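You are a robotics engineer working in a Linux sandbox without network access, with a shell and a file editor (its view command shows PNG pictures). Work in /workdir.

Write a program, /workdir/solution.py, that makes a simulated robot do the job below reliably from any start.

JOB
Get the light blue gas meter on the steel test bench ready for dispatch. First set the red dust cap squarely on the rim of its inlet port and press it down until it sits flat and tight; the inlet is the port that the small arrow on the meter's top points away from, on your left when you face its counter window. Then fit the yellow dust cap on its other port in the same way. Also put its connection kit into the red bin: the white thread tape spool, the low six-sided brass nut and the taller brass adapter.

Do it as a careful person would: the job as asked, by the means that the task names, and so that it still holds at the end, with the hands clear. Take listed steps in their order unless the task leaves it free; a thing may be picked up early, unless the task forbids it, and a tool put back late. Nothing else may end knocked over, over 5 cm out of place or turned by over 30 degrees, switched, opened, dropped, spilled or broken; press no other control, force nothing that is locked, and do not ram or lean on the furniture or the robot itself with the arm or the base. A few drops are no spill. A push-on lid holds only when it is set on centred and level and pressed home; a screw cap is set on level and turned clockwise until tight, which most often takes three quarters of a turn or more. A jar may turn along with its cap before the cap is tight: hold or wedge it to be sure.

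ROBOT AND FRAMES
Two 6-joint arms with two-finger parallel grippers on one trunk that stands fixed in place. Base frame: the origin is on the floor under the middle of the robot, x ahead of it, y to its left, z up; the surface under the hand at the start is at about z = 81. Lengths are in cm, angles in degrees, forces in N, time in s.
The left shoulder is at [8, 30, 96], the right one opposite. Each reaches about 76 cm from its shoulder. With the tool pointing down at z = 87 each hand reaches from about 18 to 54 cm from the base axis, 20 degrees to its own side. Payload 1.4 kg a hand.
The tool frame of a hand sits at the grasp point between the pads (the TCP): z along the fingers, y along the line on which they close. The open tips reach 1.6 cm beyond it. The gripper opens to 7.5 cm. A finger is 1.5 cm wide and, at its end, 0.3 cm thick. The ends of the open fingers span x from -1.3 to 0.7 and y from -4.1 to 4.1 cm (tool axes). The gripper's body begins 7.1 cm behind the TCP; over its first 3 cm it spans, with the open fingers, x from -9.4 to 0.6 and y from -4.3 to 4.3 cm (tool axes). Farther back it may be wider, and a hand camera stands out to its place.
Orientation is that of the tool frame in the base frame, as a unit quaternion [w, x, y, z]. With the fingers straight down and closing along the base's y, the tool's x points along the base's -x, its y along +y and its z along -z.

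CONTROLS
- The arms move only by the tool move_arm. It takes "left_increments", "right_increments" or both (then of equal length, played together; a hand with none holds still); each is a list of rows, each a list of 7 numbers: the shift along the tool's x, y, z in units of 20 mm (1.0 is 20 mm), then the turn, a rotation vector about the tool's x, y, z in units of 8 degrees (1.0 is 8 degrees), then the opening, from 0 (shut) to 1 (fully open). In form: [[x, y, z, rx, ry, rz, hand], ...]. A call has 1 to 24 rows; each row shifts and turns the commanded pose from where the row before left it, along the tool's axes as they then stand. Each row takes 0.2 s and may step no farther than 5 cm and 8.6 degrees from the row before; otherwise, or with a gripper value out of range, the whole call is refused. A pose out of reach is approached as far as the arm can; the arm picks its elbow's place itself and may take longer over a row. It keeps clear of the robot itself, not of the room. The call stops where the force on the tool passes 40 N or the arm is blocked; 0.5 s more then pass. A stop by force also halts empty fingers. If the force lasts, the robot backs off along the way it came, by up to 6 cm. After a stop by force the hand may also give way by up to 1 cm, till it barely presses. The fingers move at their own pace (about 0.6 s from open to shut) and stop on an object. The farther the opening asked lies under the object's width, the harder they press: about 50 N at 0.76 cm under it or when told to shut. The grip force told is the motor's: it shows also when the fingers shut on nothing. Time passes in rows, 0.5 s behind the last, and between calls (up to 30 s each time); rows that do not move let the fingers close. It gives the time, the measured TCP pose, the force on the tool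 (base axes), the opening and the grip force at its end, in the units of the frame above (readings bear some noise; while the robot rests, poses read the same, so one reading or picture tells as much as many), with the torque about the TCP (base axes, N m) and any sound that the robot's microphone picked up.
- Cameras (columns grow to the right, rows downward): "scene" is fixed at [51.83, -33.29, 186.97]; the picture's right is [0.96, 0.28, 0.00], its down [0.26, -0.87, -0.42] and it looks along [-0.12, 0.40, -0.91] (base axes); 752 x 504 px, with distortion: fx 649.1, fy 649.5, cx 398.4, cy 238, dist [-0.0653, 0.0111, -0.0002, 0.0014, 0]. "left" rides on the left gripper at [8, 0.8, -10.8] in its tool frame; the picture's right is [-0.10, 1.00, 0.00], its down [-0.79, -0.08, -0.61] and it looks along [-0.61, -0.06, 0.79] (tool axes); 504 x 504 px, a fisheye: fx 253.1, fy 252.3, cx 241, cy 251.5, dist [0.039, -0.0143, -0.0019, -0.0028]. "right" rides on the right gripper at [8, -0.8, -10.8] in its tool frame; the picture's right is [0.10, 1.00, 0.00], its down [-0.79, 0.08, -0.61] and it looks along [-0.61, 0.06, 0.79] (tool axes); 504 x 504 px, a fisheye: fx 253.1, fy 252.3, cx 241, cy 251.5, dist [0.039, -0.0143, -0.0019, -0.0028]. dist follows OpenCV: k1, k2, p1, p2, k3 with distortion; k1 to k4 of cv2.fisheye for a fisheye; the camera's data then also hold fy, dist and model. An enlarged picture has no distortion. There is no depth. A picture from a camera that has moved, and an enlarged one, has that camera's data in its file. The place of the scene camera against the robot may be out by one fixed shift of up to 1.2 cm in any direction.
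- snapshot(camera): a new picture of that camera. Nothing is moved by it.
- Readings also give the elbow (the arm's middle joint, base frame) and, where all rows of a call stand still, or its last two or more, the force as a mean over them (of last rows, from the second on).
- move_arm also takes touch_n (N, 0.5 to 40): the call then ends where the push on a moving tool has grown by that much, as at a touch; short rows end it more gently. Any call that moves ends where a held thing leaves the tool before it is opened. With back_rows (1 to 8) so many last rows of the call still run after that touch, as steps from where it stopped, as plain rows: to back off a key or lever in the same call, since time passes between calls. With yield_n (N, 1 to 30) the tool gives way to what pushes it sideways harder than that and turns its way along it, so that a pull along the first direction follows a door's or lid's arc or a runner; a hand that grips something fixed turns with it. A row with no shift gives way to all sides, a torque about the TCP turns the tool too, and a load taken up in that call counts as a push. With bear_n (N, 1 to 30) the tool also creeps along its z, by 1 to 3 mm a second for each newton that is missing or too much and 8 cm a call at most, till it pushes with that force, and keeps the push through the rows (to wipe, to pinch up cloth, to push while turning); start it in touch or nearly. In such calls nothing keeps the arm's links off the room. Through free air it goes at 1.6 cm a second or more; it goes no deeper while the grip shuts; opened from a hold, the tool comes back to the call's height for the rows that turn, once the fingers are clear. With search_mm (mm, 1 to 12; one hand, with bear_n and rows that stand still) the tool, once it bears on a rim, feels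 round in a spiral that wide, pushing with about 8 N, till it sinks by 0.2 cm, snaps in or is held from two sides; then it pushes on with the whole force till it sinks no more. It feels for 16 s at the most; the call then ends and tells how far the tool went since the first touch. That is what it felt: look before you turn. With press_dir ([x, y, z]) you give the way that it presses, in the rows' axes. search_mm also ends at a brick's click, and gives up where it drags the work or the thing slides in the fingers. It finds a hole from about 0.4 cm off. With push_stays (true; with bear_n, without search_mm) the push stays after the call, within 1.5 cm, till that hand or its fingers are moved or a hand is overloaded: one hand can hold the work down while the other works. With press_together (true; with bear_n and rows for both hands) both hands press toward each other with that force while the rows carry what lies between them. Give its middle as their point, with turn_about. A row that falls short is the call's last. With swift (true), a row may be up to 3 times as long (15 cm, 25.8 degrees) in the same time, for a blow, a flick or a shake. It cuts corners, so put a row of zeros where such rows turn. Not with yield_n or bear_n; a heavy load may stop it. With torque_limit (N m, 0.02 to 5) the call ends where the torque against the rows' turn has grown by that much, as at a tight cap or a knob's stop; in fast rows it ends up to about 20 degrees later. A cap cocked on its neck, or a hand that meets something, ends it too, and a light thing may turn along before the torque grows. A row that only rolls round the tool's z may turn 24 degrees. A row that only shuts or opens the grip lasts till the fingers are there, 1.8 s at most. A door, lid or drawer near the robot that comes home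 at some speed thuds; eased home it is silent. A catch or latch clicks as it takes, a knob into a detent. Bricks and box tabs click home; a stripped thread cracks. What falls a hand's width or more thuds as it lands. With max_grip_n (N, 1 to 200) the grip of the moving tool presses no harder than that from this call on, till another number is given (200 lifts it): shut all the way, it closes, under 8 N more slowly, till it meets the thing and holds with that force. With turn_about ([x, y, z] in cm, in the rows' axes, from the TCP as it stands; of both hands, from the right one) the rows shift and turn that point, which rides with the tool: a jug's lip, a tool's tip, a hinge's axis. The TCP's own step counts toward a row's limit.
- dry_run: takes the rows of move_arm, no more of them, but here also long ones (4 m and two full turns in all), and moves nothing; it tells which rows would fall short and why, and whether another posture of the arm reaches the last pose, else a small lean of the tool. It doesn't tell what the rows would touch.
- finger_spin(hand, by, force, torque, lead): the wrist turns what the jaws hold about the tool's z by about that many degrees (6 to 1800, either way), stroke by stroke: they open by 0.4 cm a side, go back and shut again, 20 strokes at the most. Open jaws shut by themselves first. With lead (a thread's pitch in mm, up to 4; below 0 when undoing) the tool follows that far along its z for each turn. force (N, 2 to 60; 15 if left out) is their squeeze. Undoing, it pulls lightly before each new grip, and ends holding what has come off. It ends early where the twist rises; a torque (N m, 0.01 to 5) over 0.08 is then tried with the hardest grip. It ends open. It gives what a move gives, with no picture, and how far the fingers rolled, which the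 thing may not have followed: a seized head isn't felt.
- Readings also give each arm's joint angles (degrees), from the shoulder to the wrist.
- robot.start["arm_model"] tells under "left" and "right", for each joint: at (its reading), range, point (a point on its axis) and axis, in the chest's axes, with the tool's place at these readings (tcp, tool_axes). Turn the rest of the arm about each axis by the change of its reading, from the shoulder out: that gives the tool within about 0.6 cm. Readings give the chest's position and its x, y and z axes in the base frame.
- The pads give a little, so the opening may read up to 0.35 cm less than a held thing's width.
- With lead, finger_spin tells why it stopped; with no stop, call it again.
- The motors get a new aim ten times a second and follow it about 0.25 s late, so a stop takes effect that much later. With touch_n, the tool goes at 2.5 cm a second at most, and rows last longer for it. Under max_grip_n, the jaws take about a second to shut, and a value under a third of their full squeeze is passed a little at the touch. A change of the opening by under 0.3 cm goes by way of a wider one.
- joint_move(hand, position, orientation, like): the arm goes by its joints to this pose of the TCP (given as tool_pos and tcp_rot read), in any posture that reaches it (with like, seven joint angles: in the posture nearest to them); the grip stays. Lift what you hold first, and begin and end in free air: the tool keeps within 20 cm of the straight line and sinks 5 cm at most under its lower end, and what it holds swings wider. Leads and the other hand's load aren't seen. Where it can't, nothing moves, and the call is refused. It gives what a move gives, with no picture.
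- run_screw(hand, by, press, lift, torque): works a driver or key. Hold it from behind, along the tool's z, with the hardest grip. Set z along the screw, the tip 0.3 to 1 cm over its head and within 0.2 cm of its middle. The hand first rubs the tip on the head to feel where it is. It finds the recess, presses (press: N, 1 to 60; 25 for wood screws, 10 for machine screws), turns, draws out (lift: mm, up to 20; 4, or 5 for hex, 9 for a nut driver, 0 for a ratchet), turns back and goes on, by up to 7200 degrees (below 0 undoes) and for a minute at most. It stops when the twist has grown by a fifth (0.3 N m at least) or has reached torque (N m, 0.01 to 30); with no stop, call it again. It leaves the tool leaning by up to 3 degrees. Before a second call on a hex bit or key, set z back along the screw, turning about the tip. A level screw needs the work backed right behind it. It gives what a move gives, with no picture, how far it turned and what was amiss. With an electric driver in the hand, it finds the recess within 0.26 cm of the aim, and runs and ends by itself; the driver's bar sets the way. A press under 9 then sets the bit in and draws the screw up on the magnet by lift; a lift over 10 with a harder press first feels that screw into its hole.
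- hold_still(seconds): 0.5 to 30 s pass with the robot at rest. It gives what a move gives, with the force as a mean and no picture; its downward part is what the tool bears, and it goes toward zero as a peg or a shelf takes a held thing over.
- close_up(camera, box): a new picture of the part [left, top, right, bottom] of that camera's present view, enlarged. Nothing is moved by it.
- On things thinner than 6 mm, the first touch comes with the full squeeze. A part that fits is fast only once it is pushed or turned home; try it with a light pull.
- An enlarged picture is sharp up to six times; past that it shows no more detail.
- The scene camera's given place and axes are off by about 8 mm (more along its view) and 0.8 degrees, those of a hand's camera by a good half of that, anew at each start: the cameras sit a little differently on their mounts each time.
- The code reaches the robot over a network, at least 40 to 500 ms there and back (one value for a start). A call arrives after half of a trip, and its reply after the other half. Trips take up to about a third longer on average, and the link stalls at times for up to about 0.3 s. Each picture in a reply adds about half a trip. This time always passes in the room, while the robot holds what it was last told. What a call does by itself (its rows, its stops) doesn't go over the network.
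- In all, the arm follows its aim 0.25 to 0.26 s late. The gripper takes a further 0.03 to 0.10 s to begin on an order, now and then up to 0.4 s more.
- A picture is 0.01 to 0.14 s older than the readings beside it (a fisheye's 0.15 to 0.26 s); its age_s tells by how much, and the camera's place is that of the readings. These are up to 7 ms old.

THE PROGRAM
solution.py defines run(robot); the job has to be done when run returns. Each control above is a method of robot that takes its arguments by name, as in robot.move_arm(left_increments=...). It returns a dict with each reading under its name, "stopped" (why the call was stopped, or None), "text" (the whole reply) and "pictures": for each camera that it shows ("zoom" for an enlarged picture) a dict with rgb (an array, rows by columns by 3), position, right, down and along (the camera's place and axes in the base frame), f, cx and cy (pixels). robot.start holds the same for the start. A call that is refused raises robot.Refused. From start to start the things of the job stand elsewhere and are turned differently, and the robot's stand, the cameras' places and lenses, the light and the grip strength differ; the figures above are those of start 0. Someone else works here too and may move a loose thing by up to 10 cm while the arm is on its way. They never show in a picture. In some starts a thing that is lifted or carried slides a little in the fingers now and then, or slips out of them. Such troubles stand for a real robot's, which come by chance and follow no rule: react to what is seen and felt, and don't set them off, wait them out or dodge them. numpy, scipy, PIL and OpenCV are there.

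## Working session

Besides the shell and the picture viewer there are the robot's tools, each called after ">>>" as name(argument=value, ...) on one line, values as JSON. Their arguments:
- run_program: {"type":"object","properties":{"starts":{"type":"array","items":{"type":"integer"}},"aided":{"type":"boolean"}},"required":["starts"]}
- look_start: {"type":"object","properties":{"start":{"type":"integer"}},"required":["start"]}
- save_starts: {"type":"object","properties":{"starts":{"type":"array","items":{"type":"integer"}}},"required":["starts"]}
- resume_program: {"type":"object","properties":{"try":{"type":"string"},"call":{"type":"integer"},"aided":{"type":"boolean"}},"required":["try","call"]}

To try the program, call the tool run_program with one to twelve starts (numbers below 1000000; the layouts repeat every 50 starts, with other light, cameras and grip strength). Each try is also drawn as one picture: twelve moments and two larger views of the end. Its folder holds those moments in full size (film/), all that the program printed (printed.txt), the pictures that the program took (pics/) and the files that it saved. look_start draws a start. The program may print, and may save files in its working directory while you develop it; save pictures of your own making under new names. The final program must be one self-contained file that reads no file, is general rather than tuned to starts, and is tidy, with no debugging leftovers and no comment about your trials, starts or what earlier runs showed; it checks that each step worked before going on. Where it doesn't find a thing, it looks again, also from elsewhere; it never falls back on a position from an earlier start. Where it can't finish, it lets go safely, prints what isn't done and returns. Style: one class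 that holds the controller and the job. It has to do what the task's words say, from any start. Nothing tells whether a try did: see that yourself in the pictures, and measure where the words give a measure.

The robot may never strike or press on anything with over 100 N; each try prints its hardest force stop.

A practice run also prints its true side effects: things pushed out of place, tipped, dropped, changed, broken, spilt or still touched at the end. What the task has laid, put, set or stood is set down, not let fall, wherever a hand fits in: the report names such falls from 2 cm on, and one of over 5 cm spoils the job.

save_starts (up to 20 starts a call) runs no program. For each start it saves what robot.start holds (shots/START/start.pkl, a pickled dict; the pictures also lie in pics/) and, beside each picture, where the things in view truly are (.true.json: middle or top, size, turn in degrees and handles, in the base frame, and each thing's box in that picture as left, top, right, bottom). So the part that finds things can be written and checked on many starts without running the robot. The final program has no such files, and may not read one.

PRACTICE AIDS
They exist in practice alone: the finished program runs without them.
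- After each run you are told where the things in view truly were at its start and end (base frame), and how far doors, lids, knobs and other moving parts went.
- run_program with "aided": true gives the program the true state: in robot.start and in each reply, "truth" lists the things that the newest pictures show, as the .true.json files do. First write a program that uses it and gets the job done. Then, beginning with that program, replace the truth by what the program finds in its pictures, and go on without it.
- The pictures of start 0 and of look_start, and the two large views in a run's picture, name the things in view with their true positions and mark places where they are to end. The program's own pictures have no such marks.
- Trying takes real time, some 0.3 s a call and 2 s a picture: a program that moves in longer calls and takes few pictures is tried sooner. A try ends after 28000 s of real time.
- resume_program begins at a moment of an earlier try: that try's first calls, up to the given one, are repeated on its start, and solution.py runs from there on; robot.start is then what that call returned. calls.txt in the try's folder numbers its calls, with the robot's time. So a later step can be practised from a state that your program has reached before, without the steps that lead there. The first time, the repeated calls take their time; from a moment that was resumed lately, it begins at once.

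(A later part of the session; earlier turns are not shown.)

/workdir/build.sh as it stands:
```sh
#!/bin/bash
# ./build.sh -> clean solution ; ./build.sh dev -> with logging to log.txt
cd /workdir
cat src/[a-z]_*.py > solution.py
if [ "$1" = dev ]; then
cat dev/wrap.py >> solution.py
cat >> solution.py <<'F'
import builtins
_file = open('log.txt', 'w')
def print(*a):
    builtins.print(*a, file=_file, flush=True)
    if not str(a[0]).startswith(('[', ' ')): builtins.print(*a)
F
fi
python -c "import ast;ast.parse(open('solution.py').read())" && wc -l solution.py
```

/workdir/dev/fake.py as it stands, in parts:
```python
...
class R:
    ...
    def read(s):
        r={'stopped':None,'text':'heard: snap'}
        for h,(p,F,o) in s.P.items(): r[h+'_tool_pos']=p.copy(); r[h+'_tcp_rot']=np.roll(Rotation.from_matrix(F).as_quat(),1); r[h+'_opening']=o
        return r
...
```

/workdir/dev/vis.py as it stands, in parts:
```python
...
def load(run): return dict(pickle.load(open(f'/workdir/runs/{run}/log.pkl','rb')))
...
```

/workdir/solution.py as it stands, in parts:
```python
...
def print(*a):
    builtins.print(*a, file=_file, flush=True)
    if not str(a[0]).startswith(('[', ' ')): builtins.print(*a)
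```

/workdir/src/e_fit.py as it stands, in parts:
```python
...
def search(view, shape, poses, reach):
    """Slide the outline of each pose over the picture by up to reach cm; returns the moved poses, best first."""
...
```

```bash
cd /workdir; python dev/audit.py 030 2>/dev/null | sed 's/np.float64//g' | cut -c1-260; grep -n -B16 -A30 "fingers missed" runs/030_start158/log.txt | cut -c1-170
```

```text
150 caps {'in': ((108.6), 0, 80), 'out': ((108.5), 0, 129)} snaps 2 seat looks [2, 2] press [1, 1] (['r', 'r'], ['38', '62']) surveys 1 [] 
151 caps {'in': ((108.6), 0, 73), 'out': ((108.5), 0, 116)} snaps 2 seat looks [1, 3] press [1, 1] (['r', 'r'], ['50', '65']) surveys 2 [] 
153 caps {'in': ((108.5), 0, 74), 'out': ((108.5), 0, 125)} snaps 2 seat looks [2, 2] press [1, 1] (['r', 'r'], ['53', '42']) surveys 1 [] 
157 caps {'in': ((108.6), 0, 80), 'out': ((108.6), 0, 126)} snaps 2 seat looks [3, 2] press [1, 1] (['r', 'r'], ['59', '52']) surveys 1 [] 
158 caps {'in': ((108.5), 0, 66), 'out': ((108.5), 0, 114)} snaps 2 seat looks [2, 3] press [1, 1] (['r', 'r'], ['39', '40']) surveys 1 [] 
160 caps {'in': ((108.5), 0, 95), 'out': ((108.5), 0, 145)} snaps 2 seat looks [3, 3] press [1, 1] (['r', 'r'], ['73', '65']) surveys 1 [] 
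166 caps {'in': ((108.6), 0, 73), 'out': ((108.5), 0, 122)} snaps 2 seat looks [2, 1] press [1, 1] (['r', 'r'], ['35', '51']) surveys 1 [] 
168 caps {'in': ((108.5), 0, 95), 'out': ((108.5), 0, 141)} snaps 2 seat looks [3, 2] press [1, 1] (['r', 'r'], ['63', '39']) surveys 1 [] 
250-[196 354] travel l at [ 52.5  11.7 100. ] tilt 25 hd -21 op 4.63
251-[197 354]   fit#64 bin hand [58.7  9.9 81.8] y3 ln [-0.  2.] sup 0.69 t0.97 err [-0.3  0.2  0.8] ty0 tt0
252-[197 354]      lip 0.50
253-[197 354] == locate adapter
254-[198 360] travel l at [51.  35.1 95.5] tilt 26 hd 7 op 4.63
255-[199 360]   fit#65 adapter hand [54.8 36.4 81.5] y45 ln [ 0. -0.] sup 0.82 t1.00 err [-0.3  0.3  0.5] ty163 tt0
256-[199 360]      skew [-0.4  1.3  3.6] -> [54.8  36.39 81.5 ]
257-[199 360] == pick left adapter
258-[199 360]   best adapter score 2.00 [54.29 36.3  85.9 ] [0. 0. 1.]
259-[200 365] travel l at [54.5 35.9 92.8] tilt 33 hd 9 op 4.82
260-[201 365]   fit#66 adapter hand [54.9 36.2 81.5] y45 ln [ 0. -0.] sup 0.79 t1.00 err [-0.2  0.1  0.5] ty163 tt0
261-[201 365]      skew [-0.4  1.   3.9] -> [54.96 36.26 81.49]
262-[201 365]   best adapter score 2.00 [54.45 36.17 85.88] [0. 0. 1.]
263-[202 368]   creep 1 l at [54.4 36.2 88.9] tilt 33 hd 10 op 4.82 miss [-0.08  0.04 -0.01] lead [-0.2  0.9  0.2 -0.1  0.9  0.6]
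264-[203 370]   creep 1 l at [54.5 36.1 85.9] tilt 32 hd 10 op 4.82 miss [ 0.07 -0.04 -0.01] lead [-0.1  0.7  0.6 -0.5  0.2  0.4]
265-[204 372] fingers l at [54.4 36.2 85.7] tilt 32 hd 11 op 0.04
266:adapter: the fingers missed the adapter
267-[204 372] == get_clear left
268-[205 373] fingers l at [54.4 36.2 85.7] tilt 32 hd 11 op 1.49
269-[206 376]   creep 1 l at [54.4 36.2 91.2] tilt 32 hd 11 op 1.49 miss [-0.03 -0.02 -0.44] lead [-0.1 -1.1  0.3 -0.3  0.2  0.3]
270-[206 376] == get_clear right
271-[206 376] == stow adapter
272-[206 376] == locate bin left
273-[207 380] travel l at [ 52.2  12.1 100.8] tilt 27 hd -21 op 1.49
274-[208 380]   fit#67 bin hand [58.7  9.8 81.8] y2 ln [-1.  2.] sup 0.65 t0.96 err [-0.3  0.1  0.8] ty0 tt0
275-[208 380]   fit#68 bin hand [58.7  9.8 81.8] y3 ln [-1.  2.] sup 0.65 t0.96 err [-0.3  0.1  0.8] ty0 tt0
276-[208 380]      lip 0.50
277-[208 380] == locate adapter
278-[209 386] travel l at [51.2 35.2 95.3] tilt 25 hd 7 op 1.49
279-[210 386]   fit#69 adapter hand [60.9 32.8 82.3] y52 ln [-0. -1.] sup 0.44 t0.96 err [-1.   0.6  1.3] ty170 tt0
280-[210 386]   fit#70 adapter hand [61.8 32.9 81.6] y53 ln [-0. -0.] sup 0.84 t1.00 err [-0.1  0.7  0.6] ty170 tt0
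281-[210 386]   fit#71 adapter UPSIDE hand [60.1 33.1 82.4] y13 ln [-2. -0.] sup 0.31 t0.77 err [-1.8  0.9  1.4] ty170 tt0
282-[210 386]   fit#72 adapter SIDE hand [61.3 32.8 82.2] y6 ln [-0.  1.] sup 0.20 t0.84 err [-0.6  0.6  1.2] ty170 tt0
283-[210 386]      skew [-0.3  1.   3.9] -> [61.8  32.84 81.6 ]
284-[210 386] == pick left adapter
285-[210 386]   best adapter score 2.00 [61.29 32.79 86.  ] [0. 0. 1.]
286-[211 402] travel l at [61.2 32.9 92.6] tilt 33 hd 5 op 4.79
287-[212 402]   fit#73 adapter hand [61.9 32.  81.5] y52 ln [0. 0.] sup 0.82 t0.99 err [-0.  -0.2  0.5] ty170 tt0
288-[212 402]      skew [-0.3  1.   4.2] -> [61.87 32.03 81.51]
289-[212 402]   best adapter score 2.00 [61.36 31.99 85.91] [0. 0. 1.]
290-[213 405]   creep 1 l at [61.5 32.1 89.2] tilt 33 hd 5 op 4.79 miss [0.11 0.07 0.28] lead [ 0.3  0.9  0.5 -0.3  0.5  0.5]
291-[216 409]   creep 3 l at [61.4 31.9 85.8] tilt 32 hd 5 op 4.79 miss [ 0.   -0.11 -0.1 ] lead [ 0.2 -0.6  0.2  0.   0.3  0.4]
292-[217 410] fingers l at [61.3 31.9 85.8] tilt 32 hd 5 op 2.03
293-[218 412]   creep 1 l at [61.  31.9 90.9] tilt 31 hd 5 op 2.03 miss [-0.35  0.   -0.98] lead [ 0.2 -1.3 -0.2 -0.3  0.4  0.6]
294-[218 412] == locate bin left
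295-[219 416] travel l at [ 52.1  12.1 100.6] tilt 26 hd -21 op 2.03
296-[220 416]   fit#74 bin hand [58.4 10.  82. ] y2 ln [-0.  1.] sup 0.56 t0.63 err [-0.6  0.3  1. ] ty0 tt0
```

```bash
cd /workdir; cat > dev/moves2.py <<'E'
import sys,glob,pickle,re,numpy as np
np.set_printoptions(suppress=True,precision=1,linewidth=200)
for d in sorted(glob.glob('/workdir/runs/0[123]*_start*')):
    if int(d.split('/')[-1][:3]) in (13,26,27,28): continue
    try: L=pickle.load(open(d+'/log.pkl','rb')); T=open(d+'/log.txt').read().splitlines()
    except Exception: continue
    line={int(m[1]):k for k,l in enumerate(T) for m in [re.search(r'fit#(\d+)',l)] if m}
    last={}; done=set()
    for i,e in enumerate(L):
        if not isinstance(e,dict) or not e.get('truth') or i not in line: continue
        for t in e['truth']:
            if 'foot_top_z' in t and abs(t['foot_top_z'][0]-81)<0.15 and t['name'] in('gas meter','flat-cell bin'):
                c=np.array(t['centre']); p=last.get(t['name'])
                if p is not None and np.linalg.norm(c-p[0])>1.0:
                    seg=T[line[p[1]]:line[i]+1]
                    print(d.split('/')[-1],t['name'],'at',p[0],'by',(c-p[0])[:2])
                    print('     ',' | '.join(re.sub(r' (hd|op|miss|lead|y-?\d).*','',l)[:60] for l in seg if re.search('travel|creep|==|fit#',l))[:420])
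                last[t['name']]=(c,i)
E
python dev/moves2.py
```

```text
017_start3 gas meter at [51.7 -2.4 95. ] by [ 4.2 -5. ]
      [41 43]   fit#23 red cap hand [ 49.4 -20.7  83.2] | [42 48] travel r at [ 23.2 -47.   99.2] tilt 2 | [42 48] == fit_cap red cap inlet | [42 48] == locate meter right | [44 57] travel r at [ 43.6  -6.8 118.4] tilt 46 | [45 57]   fit#24 meter hand [ 51.6  -7.4 108. ]
018_start3 gas meter at [51.7 -2.4 95. ] by [ 1.7 -5. ]
      [44 54]   fit#29 red cap hand [ 49.4 -20.6  83.2] | [45 60] travel r at [ 23.2 -47.   99.2] tilt 2 | [45 60] == fit_cap red cap inlet | [45 60] == locate meter right | [47 69] travel r at [ 43.8  -6.6 118.4] tilt 47 | [48 69]   fit#30 meter hand [ 52.8  -6.9 107. ]
022_start16 flat-cell bin at [59.  16.4 85. ] by [-0.7  3.6]
      [240 394]   fit#58 bin hand [58.9 16.5 81.9] | [240 394] == put left | [243 401]   creep 3 l at [56.6 18.7 94.9] tilt 22 | [246 405]   creep 3 l at [57.2 18.5 89.7] tilt 21 | [249 409]   creep 3 l at [58.3 18.5 87.9] tilt 22 | [249 409] == get_clear | [250 412]   creep 1 l at [57.7 18.7 92. ] tilt 21 | [252 419] travel l at [48.  40.2 93.6] tilt 23 | [252 419] == put left | [254 422]   creep 2 l at [48.6 39.9 95.3] t
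022_start17 gas meter at [55.5 -4.7 95. ] by [ 1.6 -6.5]
      [30 18]   fit#12 adapter scene [52.1 41.  83.2] | [30 18] == fit_cap red cap inlet | [30 18] == locate meter right | [32 41] travel r at [ 46.3  -7.6 117. ] tilt 47 | [33 41]   fit#13 meter hand [ 55.3  -8.1 106.2]
025_start55 gas meter at [ 58.5 -11.1  95. ] by [5.2 2.3]
      [35 18]   fit#17 adapter scene [65.7 24.  82.4] | [35 18] == fit_cap red cap inlet | [35 18] == locate meter right | [37 44] travel r at [ 50.2 -14.5 116.8] tilt 47 | [38 44]   fit#18 meter hand [ 59.2  -9.4 106.9]
025_start57 gas meter at [ 58.5 -10.5  95. ] by [ 3.7 -3.9]
      [35 45]   fit#17 meter hand [ 60.7  -9.7 107.9] | [35 45] == locate red cap | [36 51] travel r at [ 42.  -26.  104.6] tilt 26 | [37 51]   fit#18 yellow cap hand [ 52.7 -31.9  83.3]
029_start104 flat-cell bin at [66.6 14.6 85. ] by [-1.1  9.2]
      [129 225]   fit#36 bin hand [65.8 15.  80.8] | [129 225] == locate tape | [130 229] travel l at [51.7 12.5 92.5] tilt 24 | [131 229]   fit#37 nut hand [53.  25.6 81.1]
029_start114 flat-cell bin at [57.4 16.5 85. ] by [-2.2  2.1]
      [154 280]   fit#53 tape hand [45.5 16.1 82.3] | [154 280] == pick left tape | [155 286] travel l at [44.6 16.2 90.4] tilt 35 | [156 286]   fit#54 tape hand [44.8 15.8 82.3]
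```

```bash
cd /workdir; ./build.sh; grep -n -i -E "truth|open\(|pickle|start [0-9]|debug|TODO" solution.py; rm -rf src_v6; cp -r src src_v6; md5sum solution.py
```

```text
1506 solution.py
708f1664e083384e0bdd3417bc6f7910  solution.py
```

>>> run_program(starts=[20,21,22,23,24,25,26,27,28,29,30,31])

```text
start 20: the program ran to its end; ended at 1007 s after 389 calls; force stops 0; side effects: none; picture: runs/031_start20/film.png
truly, at the start (base frame, cm): gas meter middle [53.4, -2.2, 95.0], turned 0.0 degrees; thread tape middle [47.8, 32.9, 81.7], turned -116.0 degrees; flat-cell bin middle [58.1, 17.8, 85.0], turned 6.0 degrees; union nut middle [57.8, 32.3, 81.9], turned 107.0 degrees; brass adapter middle [57.1, 48.2, 83.0], turned -179.0 degrees; dust cap middle [48.0, -31.0, 81.8], turned -90.0 degrees; dust cap middle [46.0, -37.0, 81.8], turned -90.0 degrees; clamp button middle [39.6, 37.5, 76.7], slid to -0.0 (shut 0.0, open 0.4); jack knob middle [69.5, -28.0, 85.2], turned to 1079.3 degrees (shut 0.0, open 1080.0); flow nozzle middle [69.5, 31.1, 83.1], turned -90.0 degrees; flow nozzle middle [69.0, 24.1, 83.1], turned -70.0 degrees; left flap latch middle [41.4, 31.8, 58.4], slid to 0.0 (shut 0.0, open 2.0); blanking cap middle [70.0, -47.0, 81.3], turned -90.0 degrees; pipe clamp middle [69.9, -56.2, 81.7], turned 110.0 degrees; clamp ram middle [79.0, 41.5, 94.5], slid to 0.0 (shut -0.1, open 3.4); jack plate middle [82.0, -28.0, 89.7], slid to 2.4 (shut 0.0, open 2.4)
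truly, at the end (base frame, cm): gas meter middle [53.4, -2.2, 95.0], turned 0.0 degrees; thread tape middle [59.9, 16.0, 82.1], turned -105.0 degrees; flat-cell bin middle [58.1, 17.8, 85.0], turned 6.0 degrees; union nut middle [61.1, 15.0, 83.8], turned -175.0 degrees; brass adapter middle [58.3, 20.3, 83.4], turned 179.0 degrees
truly, parts that move: clamp button slides from 0 (shut) to 4 (open) mm: -0 at the start, -0 to -0 on the way, -0 at the end; jack knob turns from 0 (shut) to 1080 (open) degrees: 1079.3 at the start, 1079.3 to 1079.3 on the way, 1079.3 at the end; left flap latch slides from 0 (shut) to 20 (open) mm: 0 at the start, 0 to 0 on the way, 0 at the end; clamp ram slides from -1 (shut) to 34 (open) mm: 0 at the start, 0 to 0 on the way, 0 at the end; jack plate slides from 0 (shut) to 24 (open) mm: 24 at the start, 24 to 24 on the way, 24 at the end; jack link turns from -10 (shut) to 1 (open) degrees: -0 at the start, -0 to -0 on the way, -0 at the end; pipe sealing head slides from 0 (shut) to 9 (open) mm: 3.3 at the start, 3.3 to 3.3 on the way, 3.3 at the end; jack link turns from -10 (shut) to 1 (open) degrees: -0 at the start, -0 to -0 on the way, -0 at the end
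red cap: the meter is nowhere to be seen
red cap: the meter is nowhere to be seen
The meter is capped and its kit is in the bin.

start 21: the program ran to its end; ended at 469 s after 274 calls; force stops 0; side effects: none; picture: runs/031_start21/film.png
truly, at the start (base frame, cm): gas meter middle [59.0, -5.6, 95.0], turned 8.0 degrees; thread tape middle [51.5, 16.2, 81.7], turned 87.0 degrees; flat-cell bin middle [63.4, 21.0, 85.0], turned 7.0 degrees; union nut middle [54.3, 34.4, 81.9], turned -147.0 degrees; brass adapter middle [66.8, 37.6, 83.0], turned 150.0 degrees; dust cap middle [51.0, -27.0, 81.8], turned -90.0 degrees; dust cap middle [53.0, -21.0, 81.8], turned -90.0 degrees; clamp button middle [44.6, 47.5, 76.7], slid to -0.0 (shut 0.0, open 0.4); left flap latch middle [46.4, 41.8, 58.4], slid to 0.0 (shut 0.0, open 2.0); flow nozzle middle [74.5, 29.5, 83.1], turned -90.0 degrees; flow nozzle middle [74.0, 22.5, 83.1], turned -70.0 degrees; blanking cap middle [75.0, -37.0, 81.3], turned -90.0 degrees; jack knob middle [74.5, -18.0, 85.2], turned to 1079.3 degrees (shut 0.0, open 1080.0); pipe clamp middle [74.9, -46.2, 81.7], turned 110.0 degrees; worn gasket middle [73.5, 12.5, 81.1], turned -90.0 degrees; gasket middle [75.0, -7.5, 81.1], turned -90.0 degrees
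truly, at the end (base frame, cm): gas meter middle [59.0, -5.6, 95.0], turned 8.0 degrees; thread tape middle [65.2, 19.3, 82.1], turned 96.0 degrees; flat-cell bin middle [63.4, 21.0, 85.0], turned 7.0 degrees; union nut middle [64.8, 19.2, 83.8], turned -124.0 degrees; brass adapter middle [61.9, 23.5, 83.4], turned 161.0 degrees; clamp button middle [44.6, 47.5, 76.7], slid to -0.0 (shut 0.0, open 0.4)
truly, parts that move: clamp button slides from 0 (shut) to 4 (open) mm: -0 at the start, -0 to -0 on the way, -0 at the end; left flap latch slides from 0 (shut) to 20 (open) mm: 0 at the start, 0 to 0 on the way, 0 at the end; jack knob turns from 0 (shut) to 1080 (open) degrees: 1079.3 at the start, 1079.3 to 1079.3 on the way, 1079.3 at the end; right flap latch slides from 0 (shut) to 20 (open) mm: 0 at the start, 0 to 0 on the way, 0 at the end; pipe sealing head slides from 0 (shut) to 9 (open) mm: 3.3 at the start, 3.3 to 3.3 on the way, 3.3 at the end; pick-up head turns from 0 (shut) to 50 (open) degrees: 0 at the start, 0 to 0 on the way, 0 at the end; jack plate slides from 0 (shut) to 24 (open) mm: 24 at the start, 24 to 24 on the way, 24 at the end; jack link turns from -10 (shut) to 1 (open) degrees: -0 at the start, -0 to -0 on the way, -0 at the end
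The meter is capped and its kit is in the bin.

start 22: the program ran to its end; ended at 447 s after 222 calls; force stops 0; side effects: none; picture: runs/031_start22/film.png
truly, at the start (base frame, cm): gas meter middle [53.8, -8.1, 95.0], turned 90.0 degrees; thread tape middle [47.8, 14.8, 81.7], turned -113.0 degrees; flat-cell bin middle [62.4, 20.9, 85.0], turned -178.0 degrees; union nut middle [49.0, 31.2, 81.9], turned -16.0 degrees; brass adapter middle [55.7, 42.4, 83.0], turned -85.0 degrees; dust cap middle [53.0, -31.0, 81.8], turned -90.0 degrees; dust cap middle [51.0, -37.0, 81.8], turned -90.0 degrees; clamp button middle [44.6, 37.5, 76.7], slid to -0.0 (shut 0.0, open 0.4); left flap latch middle [46.4, 31.8, 58.4], slid to 0.0 (shut 0.0, open 2.0); jack knob middle [74.5, -28.0, 85.2], turned to 1079.3 degrees (shut 0.0, open 1080.0); flow nozzle middle [74.0, 25.0, 83.1], turned -70.0 degrees; flow nozzle middle [74.5, 32.0, 83.1], turned -90.0 degrees; worn gasket middle [73.5, 15.0, 81.1], turned -90.0 degrees; blanking cap middle [75.0, -47.0, 81.3], turned -90.0 degrees; gasket middle [75.0, -5.0, 81.1], turned -90.0 degrees; pipe clamp middle [74.9, -56.2, 81.7], turned 110.0 degrees
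truly, at the end (base frame, cm): gas meter middle [53.8, -8.1, 95.0], turned 90.0 degrees; thread tape middle [63.7, 22.4, 82.1], turned -91.0 degrees; flat-cell bin middle [62.4, 20.9, 85.0], turned -178.0 degrees; union nut middle [63.3, 23.0, 83.8], turned -2.0 degrees; brass adapter middle [61.4, 17.3, 83.4], turned -114.0 degrees; clamp button middle [44.6, 37.5, 76.7], slid to -0.0 (shut 0.0, open 0.4); dust cap middle [52.3, -14.6, 108.5], turned -128.0 degrees
truly, parts that move: clamp button slides from 0 (shut) to 4 (open) mm: -0 at the start, -0 to -0 on the way, -0 at the end; left flap latch slides from 0 (shut) to 20 (open) mm: 0 at the start, 0 to 0 on the way, 0 at the end; jack knob turns from 0 (shut) to 1080 (open) degrees: 1079.3 at the start, 1079.3 to 1079.3 on the way, 1079.3 at the end; pipe sealing head slides from 0 (shut) to 9 (open) mm: 3.3 at the start, 3.3 to 3.3 on the way, 3.3 at the end; jack plate slides from 0 (shut) to 24 (open) mm: 24 at the start, 24 to 24 on the way, 24 at the end; jack link turns from -10 (shut) to 1 (open) degrees: -0 at the start, -0 to -0 on the way, -0 at the end; jack link turns from -10 (shut) to 1 (open) degrees: -0 at the start, -0 to -0 on the way, -0 at the end; jack link turns from -10 (shut) to 1 (open) degrees: -0 at the start, -0 to -0 on the way, -0 at the end
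The meter is capped and its kit is in the bin.

start 23: the program ran to its end; ended at 498 s after 236 calls; force stops 0; side effects: none; picture: runs/031_start23/film.png
truly, at the start (base frame, cm): gas meter middle [55.9, -5.1, 95.0], turned 88.0 degrees; thread tape middle [51.0, 16.9, 81.7], turned -10.0 degrees; flat-cell bin middle [61.4, 25.0, 85.0], turned 0.0 degrees; union nut middle [48.8, 35.9, 81.9], turned -149.0 degrees; brass adapter middle [56.2, 39.7, 83.0], turned -106.0 degrees; dust cap middle [51.0, -27.0, 81.8], turned -90.0 degrees; dust cap middle [53.0, -21.0, 81.8], turned -90.0 degrees; clamp button middle [44.6, 47.5, 76.7], slid to -0.0 (shut 0.0, open 0.4); flow nozzle middle [71.4, 29.0, 83.1], turned -70.0 degrees; left flap latch middle [46.4, 41.8, 58.4], slid to 0.0 (shut 0.0, open 2.0); flow nozzle middle [71.9, 36.0, 83.1], turned -90.0 degrees; worn gasket middle [70.9, 19.0, 81.1], turned -90.0 degrees; blanking cap middle [75.0, -37.0, 81.3], turned -90.0 degrees; jack knob middle [74.5, -18.0, 85.2], turned to 1079.3 degrees (shut 0.0, open 1080.0); pipe clamp middle [74.9, -46.2, 81.7], turned 110.0 degrees; right flap latch middle [46.4, -61.8, 58.4], slid to 0.0 (shut 0.0, open 2.0)
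truly, at the end (base frame, cm): gas meter middle [56.0, -5.1, 95.0], turned 88.0 degrees; thread tape middle [63.0, 23.6, 82.1], turned -20.0 degrees; flat-cell bin middle [61.4, 25.0, 85.0], turned 0.0 degrees; union nut middle [63.0, 23.6, 83.8], turned -124.0 degrees; brass adapter middle [59.1, 28.1, 83.4], turned -102.0 degrees; clamp button middle [44.6, 47.5, 76.7], slid to -0.0 (shut 0.0, open 0.4)
truly, parts that move: clamp button slides from 0 (shut) to 4 (open) mm: -0 at the start, -0 to -0 on the way, -0 at the end; left flap latch slides from 0 (shut) to 20 (open) mm: 0 at the start, 0 to 0 on the way, 0 at the end; jack knob turns from 0 (shut) to 1080 (open) degrees: 1079.3 at the start, 1079.3 to 1079.3 on the way, 1079.3 at the end; right flap latch slides from 0 (shut) to 20 (open) mm: 0 at the start, 0 to 0 on the way, 0 at the end; pipe sealing head slides from 0 (shut) to 9 (open) mm: 3.3 at the start, 3.3 to 3.3 on the way, 3.3 at the end; pick-up head turns from 0 (shut) to 50 (open) degrees: 0 at the start, 0 to 0 on the way, 0 at the end; jack plate slides from 0 (shut) to 24 (open) mm: 24 at the start, 24 to 24 on the way, 24 at the end; jack link turns from -10 (shut) to 1 (open) degrees: -0 at the start, -0 to -0 on the way, -0 at the end
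The meter is capped and its kit is in the bin.

start 24: the program ran to its end; ended at 608 s after 221 calls; force stops 0; side effects: none; picture: runs/031_start24/film.png
truly, at the start (base frame, cm): gas meter middle [55.6, -4.7, 95.0], turned -156.0 degrees; thread tape middle [50.8, 24.6, 81.7], turned -42.0 degrees; flat-cell bin middle [64.0, 30.6, 85.0], turned 0.0 degrees; union nut middle [48.4, 50.8, 81.9], turned 131.0 degrees; brass adapter middle [67.1, 56.0, 83.0], turned -48.0 degrees; dust cap middle [51.0, -27.0, 81.8], turned -90.0 degrees; dust cap middle [53.0, -21.0, 81.8], turned -90.0 degrees; clamp button middle [44.6, 47.5, 76.7], slid to -0.0 (shut 0.0, open 0.4); left flap latch middle [46.4, 41.8, 58.4], slid to 0.0 (shut 0.0, open 2.0); worn gasket middle [73.5, 24.6, 81.1], turned -90.0 degrees; flow nozzle middle [74.0, 34.6, 83.1], turned -70.0 degrees; blanking cap middle [75.0, -37.0, 81.3], turned -90.0 degrees; jack knob middle [74.5, -18.0, 85.2], turned to 1079.3 degrees (shut 0.0, open 1080.0); flow nozzle middle [74.5, 41.6, 83.1], turned -90.0 degrees; pipe clamp middle [74.9, -46.2, 81.7], turned 110.0 degrees; gasket middle [75.0, 4.6, 81.1], turned -90.0 degrees
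truly, at the end (base frame, cm): gas meter middle [63.4, -1.9, 95.0], turned -157.0 degrees; thread tape middle [65.7, 29.2, 82.1], turned -33.0 degrees; flat-cell bin middle [64.0, 30.6, 85.0], turned 0.0 degrees; union nut middle [66.1, 29.2, 83.8], turned 112.0 degrees; brass adapter middle [66.6, 34.1, 83.4], turned -24.0 degrees; clamp button middle [44.6, 47.5, 76.7], slid to -0.0 (shut 0.0, open 0.4); dust cap middle [51.0, -27.0, 81.8], turned -90.0 degrees; dust cap middle [53.0, -21.0, 81.8], turned -90.0 degrees
truly, parts that move: clamp button slides from 0 (shut) to 4 (open) mm: -0 at the start, -0 to -0 on the way, -0 at the end; left flap latch slides from 0 (shut) to 20 (open) mm: 0 at the start, 0 to 0 on the way, 0 at the end; jack knob turns from 0 (shut) to 1080 (open) degrees: 1079.3 at the start, 1079.3 to 1079.3 on the way, 1079.3 at the end; right flap latch slides from 0 (shut) to 20 (open) mm: 0 at the start, 0 to 0 on the way, 0 at the end; pipe sealing head slides from 0 (shut) to 9 (open) mm: 3.3 at the start, 3.3 to 3.3 on the way, 3.3 at the end; pick-up head turns from 0 (shut) to 50 (open) degrees: 0 at the start, 0 to 0 on the way, 0 at the end; jack plate slides from 0 (shut) to 24 (open) mm: 24 at the start, 24 to 24 on the way, 24 at the end; jack link turns from -10 (shut) to 1 (open) degrees: -0 at the start, -0 to -0 on the way, -0 at the end
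red cap: the red cap is no longer where it was
red cap: the red cap is no longer where it was
red cap: the red cap is no longer where it was
red cap: the red cap is no longer where it was
red cap: the red cap is no longer where it was
Not done: the red cap is not on the inlet; the yellow cap is not on the outlet

start 25: the program ran to its end; ended at 386 s after 216 calls; force stops 0; side effects: none; picture: runs/031_start25/film.png
truly, at the start (base frame, cm): gas meter middle [48.3, -7.8, 95.0], turned 177.0 degrees; thread tape middle [46.5, 9.8, 81.7], turned -32.0 degrees; flat-cell bin middle [59.0, 14.4, 85.0], turned 0.0 degrees; union nut middle [57.8, 26.7, 81.9], turned 117.0 degrees; brass adapter middle [59.8, 35.4, 83.0], turned 160.0 degrees; dust cap middle [46.0, -32.0, 81.8], turned -90.0 degrees; dust cap middle [48.0, -26.0, 81.8], turned -90.0 degrees; clamp button middle [39.6, 42.5, 76.7], slid to -0.0 (shut 0.0, open 0.4); flow nozzle middle [69.5, 25.4, 83.1], turned -90.0 degrees; jack knob middle [69.5, -23.0, 85.2], turned to 1079.3 degrees (shut 0.0, open 1080.0); left flap latch middle [41.4, 36.8, 58.4], slid to 0.0 (shut 0.0, open 2.0); flow nozzle middle [69.0, 18.4, 83.1], turned -70.0 degrees; blanking cap middle [70.0, -42.0, 81.3], turned -90.0 degrees; gasket middle [70.0, -11.6, 81.1], turned -90.0 degrees; pipe clamp middle [69.9, -51.2, 81.7], turned 110.0 degrees; worn gasket middle [68.5, 8.4, 81.1], turned -90.0 degrees
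truly, at the end (base frame, cm): gas meter middle [48.3, -7.8, 95.0], turned 177.0 degrees; thread tape middle [60.8, 12.7, 82.1], turned 14.0 degrees; flat-cell bin middle [59.0, 14.4, 85.0], turned 0.0 degrees; union nut middle [61.0, 12.3, 83.8], turned 177.0 degrees; brass adapter middle [56.7, 16.8, 83.4], turned 154.0 degrees; clamp button middle [39.6, 42.5, 76.7], slid to -0.0 (shut 0.0, open 0.4); dust cap middle [41.8, -8.9, 108.6], turned -57.0 degrees
truly, parts that move: clamp button slides from 0 (shut) to 4 (open) mm: -0 at the start, -0 to -0 on the way, -0 at the end; jack knob turns from 0 (shut) to 1080 (open) degrees: 1079.3 at the start, 1079.3 to 1079.3 on the way, 1079.3 at the end; left flap latch slides from 0 (shut) to 20 (open) mm: 0 at the start, 0 to 0 on the way, 0 at the end; jack link turns from -10 (shut) to 1 (open) degrees: -0 at the start, -0 to -0 on the way, -0 at the end; jack link turns from -10 (shut) to 1 (open) degrees: -0 at the start, -0 to -0 on the way, -0 at the end; jack link turns from -10 (shut) to 1 (open) degrees: -0 at the start, -0 to -0 on the way, -0 at the end; jack plate slides from 0 (shut) to 24 (open) mm: 24 at the start, 24 to 24 on the way, 24 at the end; jack link turns from -10 (shut) to 1 (open) degrees: -0 at the start, -0 to -0 on the way, -0 at the end
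The meter is capped and its kit is in the bin.

start 26: the program ran to its end; ended at 444 s after 231 calls; force stops 0; side effects: none; picture: runs/031_start26/film.png
truly, at the start (base frame, cm): gas meter middle [55.8, -10.1, 95.0], turned -11.0 degrees; thread tape middle [48.2, 21.4, 81.7], turned 65.0 degrees; flat-cell bin middle [59.5, 20.0, 85.0], turned 0.0 degrees; union nut middle [56.4, 37.6, 81.9], turned -31.0 degrees; brass adapter middle [48.2, 37.9, 83.0], turned 30.0 degrees; dust cap middle [51.0, -32.0, 81.8], turned -90.0 degrees; dust cap middle [53.0, -26.0, 81.8], turned -90.0 degrees; clamp button middle [44.6, 42.5, 76.7], slid to -0.0 (shut 0.0, open 0.4); flow nozzle middle [70.0, 31.0, 83.1], turned -90.0 degrees; flow nozzle middle [69.5, 24.0, 83.1], turned -70.0 degrees; left flap latch middle [46.4, 36.8, 58.4], slid to 0.0 (shut 0.0, open 2.0); worn gasket middle [69.0, 14.0, 81.1], turned -90.0 degrees; jack knob middle [74.5, -23.0, 85.2], turned to 1079.3 degrees (shut 0.0, open 1080.0); blanking cap middle [75.0, -42.0, 81.3], turned -90.0 degrees; gasket middle [70.5, -6.0, 81.1], turned -90.0 degrees; pipe clamp middle [74.9, -51.2, 81.7], turned 110.0 degrees
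truly, at the end (base frame, cm): gas meter middle [55.9, -10.1, 95.0], turned -11.0 degrees; thread tape middle [61.5, 24.6, 82.1], turned 64.0 degrees; flat-cell bin middle [59.9, 25.8, 85.0], turned 0.0 degrees; union nut middle [61.6, 24.4, 83.8], turned 0.0 degrees; brass adapter middle [58.4, 29.0, 83.4], turned 32.0 degrees; clamp button middle [44.6, 42.5, 76.7], slid to -0.0 (shut 0.0, open 0.4)
truly, parts that move: clamp button slides from 0 (shut) to 4 (open) mm: -0 at the start, -0 to -0 on the way, -0 at the end; left flap latch slides from 0 (shut) to 20 (open) mm: 0 at the start, 0 to 0 on the way, 0 at the end; jack knob turns from 0 (shut) to 1080 (open) degrees: 1079.3 at the start, 1079.3 to 1079.3 on the way, 1079.3 at the end; pipe sealing head slides from 0 (shut) to 9 (open) mm: 3.3 at the start, 3.3 to 3.3 on the way, 3.3 at the end; pick-up head turns from 0 (shut) to 50 (open) degrees: 0 at the start, 0 to 0 on the way, 0 at the end; jack plate slides from 0 (shut) to 24 (open) mm: 24 at the start, 24 to 24 on the way, 24 at the end; jack link turns from -10 (shut) to 1 (open) degrees: -0 at the start, -0 to -0 on the way, -0 at the end; jack link turns from -10 (shut) to 1 (open) degrees: -0 at the start, -0 to -0 on the way, -0 at the end
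The meter is capped and its kit is in the bin.

start 27: the program ran to its end; ended at 688 s after 332 calls; force stops 0; side effects: none; picture: runs/031_start27/film.png
truly, at the start (base frame, cm): gas meter middle [63.9, -6.4, 95.0], turned 3.0 degrees; thread tape middle [58.8, 10.6, 81.7], turned 87.0 degrees; flat-cell bin middle [67.7, 25.7, 85.0], turned -180.0 degrees; union nut middle [54.1, 35.9, 81.9], turned -14.0 degrees; brass adapter middle [58.8, 47.2, 83.0], turned -164.0 degrees; dust cap middle [56.0, -27.0, 81.8], turned -90.0 degrees; dust cap middle [58.0, -21.0, 81.8], turned -90.0 degrees; clamp button middle [49.6, 47.5, 76.7], slid to -0.0 (shut 0.0, open 0.4); left flap latch middle [51.4, 41.8, 58.4], slid to 0.0 (shut 0.0, open 2.0); flow nozzle middle [79.5, 29.6, 83.1], turned -90.0 degrees; flow nozzle middle [79.0, 22.6, 83.1], turned -70.0 degrees; blanking cap middle [80.0, -37.0, 81.3], turned -90.0 degrees; jack knob middle [79.5, -18.0, 85.2], turned to 1079.3 degrees (shut 0.0, open 1080.0); worn gasket middle [78.5, 12.6, 81.1], turned -90.0 degrees; pipe clamp middle [79.9, -46.2, 81.7], turned 110.0 degrees
truly, at the end (base frame, cm): gas meter middle [63.9, -6.4, 95.0], turned 3.0 degrees; thread tape middle [69.0, 28.5, 82.1], turned 159.0 degrees; flat-cell bin middle [67.7, 25.7, 85.0], turned -180.0 degrees; union nut middle [69.1, 27.7, 83.8], turned 0.0 degrees; brass adapter middle [69.4, 22.6, 83.4], turned 153.0 degrees; clamp button middle [49.6, 47.5, 76.7], slid to -0.0 (shut 0.0, open 0.4); dust cap middle [58.9, -27.9, 81.8], turned -56.0 degrees
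truly, parts that move: clamp button slides from 0 (shut) to 4 (open) mm: -0 at the start, -0 to -0 on the way, -0 at the end; left flap latch slides from 0 (shut) to 20 (open) mm: 0 at the start, 0 to 0 on the way, 0 at the end; jack knob turns from 0 (shut) to 1080 (open) degrees: 1079.3 at the start, 1079.3 to 1079.3 on the way, 1079.3 at the end; pipe sealing head slides from 0 (shut) to 9 (open) mm: 3.3 at the start, 3.3 to 3.3 on the way, 3.3 at the end; pick-up head turns from 0 (shut) to 50 (open) degrees: 0 at the start, 0 to 0 on the way, 0 at the end; jack plate slides from 0 (shut) to 24 (open) mm: 24 at the start, 24 to 24 on the way, 24 at the end; jack link turns from -10 (shut) to 1 (open) degrees: -0 at the start, -0 to -0 on the way, -0 at the end; jack link turns from -10 (shut) to 1 (open) degrees: -0 at the start, -0 to -0 on the way, -0 at the end
yellow cap: there is no room for the hand at the outlet
yellow cap: there is no room for the hand at the outlet
yellow cap: there is no room for the hand at the outlet
yellow cap: there is no room for the hand at the outlet
yellow cap: there is no room for the hand at the outlet
Not done: the yellow cap is not on the outlet

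start 28: the program ran to its end; ended at 489 s after 255 calls; force stops 0; side effects: none; picture: runs/031_start28/film.png
truly, at the start (base frame, cm): gas meter middle [60.5, 2.9, 95.0], turned 178.0 degrees; thread tape middle [50.9, 32.7, 81.7], turned 72.0 degrees; flat-cell bin middle [64.0, 31.8, 85.0], turned 0.0 degrees; union nut middle [55.9, 50.9, 81.9], turned 179.0 degrees; brass adapter middle [56.8, 58.8, 83.0], turned -140.0 degrees; dust cap middle [51.0, -27.0, 81.8], turned -90.0 degrees; dust cap middle [53.0, -21.0, 81.8], turned -90.0 degrees; clamp button middle [44.6, 47.5, 76.7], slid to -0.0 (shut 0.0, open 0.4); left flap latch middle [46.4, 41.8, 58.4], slid to 0.0 (shut 0.0, open 2.0); worn gasket middle [73.5, 25.8, 81.1], turned -90.0 degrees; flow nozzle middle [74.0, 35.8, 83.1], turned -70.0 degrees; blanking cap middle [75.0, -37.0, 81.3], turned -90.0 degrees; jack knob middle [74.5, -18.0, 85.2], turned to 1079.3 degrees (shut 0.0, open 1080.0); flow nozzle middle [74.5, 42.8, 83.1], turned -90.0 degrees; pipe clamp middle [74.9, -46.2, 81.7], turned 110.0 degrees; gasket middle [75.0, 5.8, 81.1], turned -90.0 degrees
truly, at the end (base frame, cm): gas meter middle [60.5, 2.9, 95.0], turned 178.0 degrees; thread tape middle [65.1, 29.9, 82.1], turned 63.0 degrees; flat-cell bin middle [64.0, 31.8, 85.0], turned 0.0 degrees; union nut middle [64.9, 29.8, 83.8], turned 124.0 degrees; brass adapter middle [61.6, 34.2, 83.4], turned -165.0 degrees; clamp button middle [44.6, 47.5, 76.7], slid to -0.0 (shut 0.0, open 0.4)
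truly, parts that move: clamp button slides from 0 (shut) to 4 (open) mm: -0 at the start, -0 to -0 on the way, -0 at the end; left flap latch slides from 0 (shut) to 20 (open) mm: 0 at the start, 0 to 0 on the way, 0 at the end; jack knob turns from 0 (shut) to 1080 (open) degrees: 1079.3 at the start, 1079.3 to 1079.3 on the way, 1079.3 at the end; right flap latch slides from 0 (shut) to 20 (open) mm: 0 at the start, 0 to 0 on the way, 0 at the end; pick-up head turns from 0 (shut) to 50 (open) degrees: 0 at the start, 0 to 0 on the way, 0 at the end; jack plate slides from 0 (shut) to 24 (open) mm: 24 at the start, 24 to 24 on the way, 24 at the end; pick-up arm turns from 0 (shut) to 75 (open) degrees: 0 at the start, 0 to 0 on the way, 0 at the end; pipe sealing head slides from 0 (shut) to 9 (open) mm: 3.3 at the start, 3.3 to 3.3 on the way, 3.3 at the end
The meter is capped and its kit is in the bin.

start 29: the program ran to its end; ended at 428 s after 226 calls; force stops 0; side effects: none; picture: runs/031_start29/film.png
truly, at the start (base frame, cm): gas meter middle [54.5, -11.3, 95.0], turned -86.0 degrees; thread tape middle [47.0, 13.6, 81.7], turned 19.0 degrees; flat-cell bin middle [60.2, 15.5, 85.0], turned 16.0 degrees; union nut middle [45.6, 22.4, 81.9], turned -5.0 degrees; brass adapter middle [56.1, 36.7, 83.0], turned 105.0 degrees; dust cap middle [46.0, -32.0, 81.8], turned -90.0 degrees; dust cap middle [48.0, -26.0, 81.8], turned -90.0 degrees; clamp button middle [39.6, 42.5, 76.7], slid to -0.0 (shut 0.0, open 0.4); jack knob middle [69.5, -23.0, 85.2], turned to 1079.3 degrees (shut 0.0, open 1080.0); left flap latch middle [41.4, 36.8, 58.4], slid to 0.0 (shut 0.0, open 2.0); blanking cap middle [70.0, -42.0, 81.3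], turned -90.0 degrees; flow nozzle middle [72.8, 31.0, 83.1], turned -90.0 degrees; flow nozzle middle [72.3, 24.0, 83.1], turned -70.0 degrees; pipe clamp middle [69.9, -51.2, 81.7], turned 110.0 degrees; worn gasket middle [71.8, 14.0, 81.1], turned -90.0 degrees; gasket middle [73.3, -6.0, 81.1], turned -90.0 degrees
truly, at the end (base frame, cm): gas meter middle [50.6, -12.2, 95.0], turned -77.0 degrees; thread tape middle [62.0, 14.4, 82.1], turned 36.0 degrees; flat-cell bin middle [60.2, 15.5, 85.0], turned 16.0 degrees; union nut middle [61.2, 14.8, 83.8], turned 16.0 degrees; brass adapter middle [56.9, 18.3, 83.4], turned 107.0 degrees; clamp button middle [39.6, 42.5, 76.7], slid to -0.0 (shut 0.0, open 0.4); dust cap middle [53.6, -18.2, 108.6], turned -70.0 degrees
truly, parts that move: clamp button slides from 0 (shut) to 4 (open) mm: -0 at the start, -0 to -0 on the way, -0 at the end; jack knob turns from 0 (shut) to 1080 (open) degrees: 1079.3 at the start, 1079.3 to 1079.3 on the way, 1079.3 at the end; left flap latch slides from 0 (shut) to 20 (open) mm: 0 at the start, 0 to 0 on the way, 0 at the end; jack plate slides from 0 (shut) to 24 (open) mm: 24 at the start, 24 to 24 on the way, 24 at the end; jack link turns from -10 (shut) to 1 (open) degrees: -0 at the start, -0 to -0 on the way, -0 at the end; jack link turns from -10 (shut) to 1 (open) degrees: -0 at the start, -0 to -0 on the way, -0 at the end; pipe sealing head slides from 0 (shut) to 9 (open) mm: 3.3 at the start, 3.3 to 3.3 on the way, 3.3 at the end; pick-up head turns from 0 (shut) to 50 (open) degrees: 0 at the start, 0 to 0 on the way, 0 at the end
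The meter is capped and its kit is in the bin.

start 30: the program ran to its end; ended at 403 s after 237 calls; force stops 0; side effects: none; picture: runs/031_start30/film.png
truly, at the start (base frame, cm): gas meter middle [55.1, -4.9, 95.0], turned 96.0 degrees; thread tape middle [43.1, 12.8, 81.7], turned -19.0 degrees; flat-cell bin middle [57.6, 16.8, 85.0], turned 1.0 degrees; union nut middle [55.3, 40.0, 81.9], turned 0.0 degrees; brass adapter middle [60.0, 33.9, 83.0], turned -139.0 degrees; dust cap middle [46.0, -27.0, 81.8], turned -90.0 degrees; dust cap middle [48.0, -21.0, 81.8], turned -90.0 degrees; clamp button middle [39.6, 47.5, 76.7], slid to -0.0 (shut 0.0, open 0.4); flow nozzle middle [69.0, 24.2, 83.1], turned -70.0 degrees; flow nozzle middle [69.5, 31.2, 83.1], turned -90.0 degrees; blanking cap middle [70.0, -37.0, 81.3], turned -90.0 degrees; jack knob middle [69.5, -18.0, 85.2], turned to 1079.3 degrees (shut 0.0, open 1080.0); left flap latch middle [41.4, 41.8, 58.4], slid to 0.0 (shut 0.0, open 2.0); worn gasket middle [68.5, 14.2, 81.1], turned -90.0 degrees; pipe clamp middle [69.9, -46.2, 81.7], turned 110.0 degrees; gasket middle [70.0, -5.8, 81.1], turned -90.0 degrees
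truly, at the end (base frame, cm): gas meter middle [55.1, -4.9, 95.0], turned 96.0 degrees; thread tape middle [59.5, 15.5, 82.1], turned 16.0 degrees; flat-cell bin middle [57.6, 16.8, 85.0], turned 1.0 degrees; union nut middle [59.0, 16.3, 83.8], turned 55.0 degrees; brass adapter middle [55.9, 19.8, 83.4], turned -131.0 degrees; clamp button middle [39.6, 47.5, 76.7], slid to -0.0 (shut 0.0, open 0.4); left flap latch middle [41.4, 41.8, 58.4], slid to 0.0 (shut 0.0, open 2.0)
truly, parts that move: clamp button slides from 0 (shut) to 4 (open) mm: -0 at the start, -0 to -0 on the way, -0 at the end; jack knob turns from 0 (shut) to 1080 (open) degrees: 1079.3 at the start, 1079.3 to 1079.3 on the way, 1079.3 at the end; left flap latch slides from 0 (shut) to 20 (open) mm: 0 at the start, 0 to 0 on the way, 0 at the end; right flap latch slides from 0 (shut) to 20 (open) mm: 0 at the start, 0 to 0 on the way, 0 at the end; jack plate slides from 0 (shut) to 24 (open) mm: 24 at the start, 24 to 24 on the way, 24 at the end; pipe sealing head slides from 0 (shut) to 9 (open) mm: 3.3 at the start, 3.3 to 3.3 on the way, 3.3 at the end; pick-up head turns from 0 (shut) to 50 (open) degrees: 0 at the start, 0 to 0 on the way, 0 at the end; jack link turns from -10 (shut) to 1 (open) degrees: -0 at the start, -0 to -0 on the way, -0 at the end
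The meter is capped and its kit is in the bin.

start 31: the program ran to its end; ended at 414 s after 224 calls; force stops 0; side effects: none; picture: runs/031_start31/film.png
truly, at the start (base frame, cm): gas meter middle [54.3, -9.0, 95.0], turned -23.0 degrees; thread tape middle [43.1, 14.4, 81.7], turned 171.0 degrees; flat-cell bin middle [59.0, 14.0, 85.0], turned 0.0 degrees; union nut middle [55.5, 26.9, 81.9], turned 97.0 degrees; brass adapter middle [51.4, 37.0, 83.0], turned 101.0 degrees; dust cap middle [46.0, -32.0, 81.8], turned -90.0 degrees; dust cap middle [48.0, -26.0, 81.8], turned -90.0 degrees; clamp button middle [39.6, 42.5, 76.7], slid to -0.0 (shut 0.0, open 0.4); flow nozzle middle [69.5, 25.0, 83.1], turned -90.0 degrees; jack knob middle [69.5, -23.0, 85.2], turned to 1079.3 degrees (shut 0.0, open 1080.0); left flap latch middle [41.4, 36.8, 58.4], slid to 0.0 (shut 0.0, open 2.0); flow nozzle middle [69.0, 18.0, 83.1], turned -70.0 degrees; blanking cap middle [70.0, -42.0, 81.3], turned -90.0 degrees; gasket middle [70.0, -12.0, 81.1], turned -90.0 degrees; worn gasket middle [68.5, 8.0, 81.1], turned -90.0 degrees; pipe clamp middle [69.9, -51.2, 81.7], turned 110.0 degrees
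truly, at the end (base frame, cm): gas meter middle [54.3, -9.0, 95.0], turned -22.0 degrees; thread tape middle [60.8, 12.4, 82.1], turned -173.0 degrees; flat-cell bin middle [59.0, 14.0, 85.0], turned 0.0 degrees; union nut middle [61.3, 12.5, 83.8], turned 168.0 degrees; brass adapter middle [57.6, 17.5, 83.4], turned 97.0 degrees; clamp button middle [39.6, 42.5, 76.7], slid to -0.0 (shut 0.0, open 0.4)
truly, parts that move: clamp button slides from 0 (shut) to 4 (open) mm: -0 at the start, -0 to -0 on the way, -0 at the end; jack knob turns from 0 (shut) to 1080 (open) degrees: 1079.3 at the start, 1079.3 to 1079.3 on the way, 1079.3 at the end; left flap latch slides from 0 (shut) to 20 (open) mm: 0 at the start, 0 to 0 on the way, 0 at the end; jack plate slides from 0 (shut) to 24 (open) mm: 24 at the start, 24 to 24 on the way, 24 at the end; jack link turns from -10 (shut) to 1 (open) degrees: -0 at the start, -0 to -0 on the way, -0 at the end; jack link turns from -10 (shut) to 1 (open) degrees: -0 at the start, -0 to -0 on the way, -0 at the end; pipe sealing head slides from 0 (shut) to 9 (open) mm: 3.3 at the start, 3.3 to 3.3 on the way, 3.3 at the end; pick-up head turns from 0 (shut) to 50 (open) degrees: 0 at the start, 0 to 0 on the way, 0 at the end
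The meter is capped and its kit is in the bin.
```

```bash
cd /workdir; ./build.sh dev
```

```text
1605 solution.py
```

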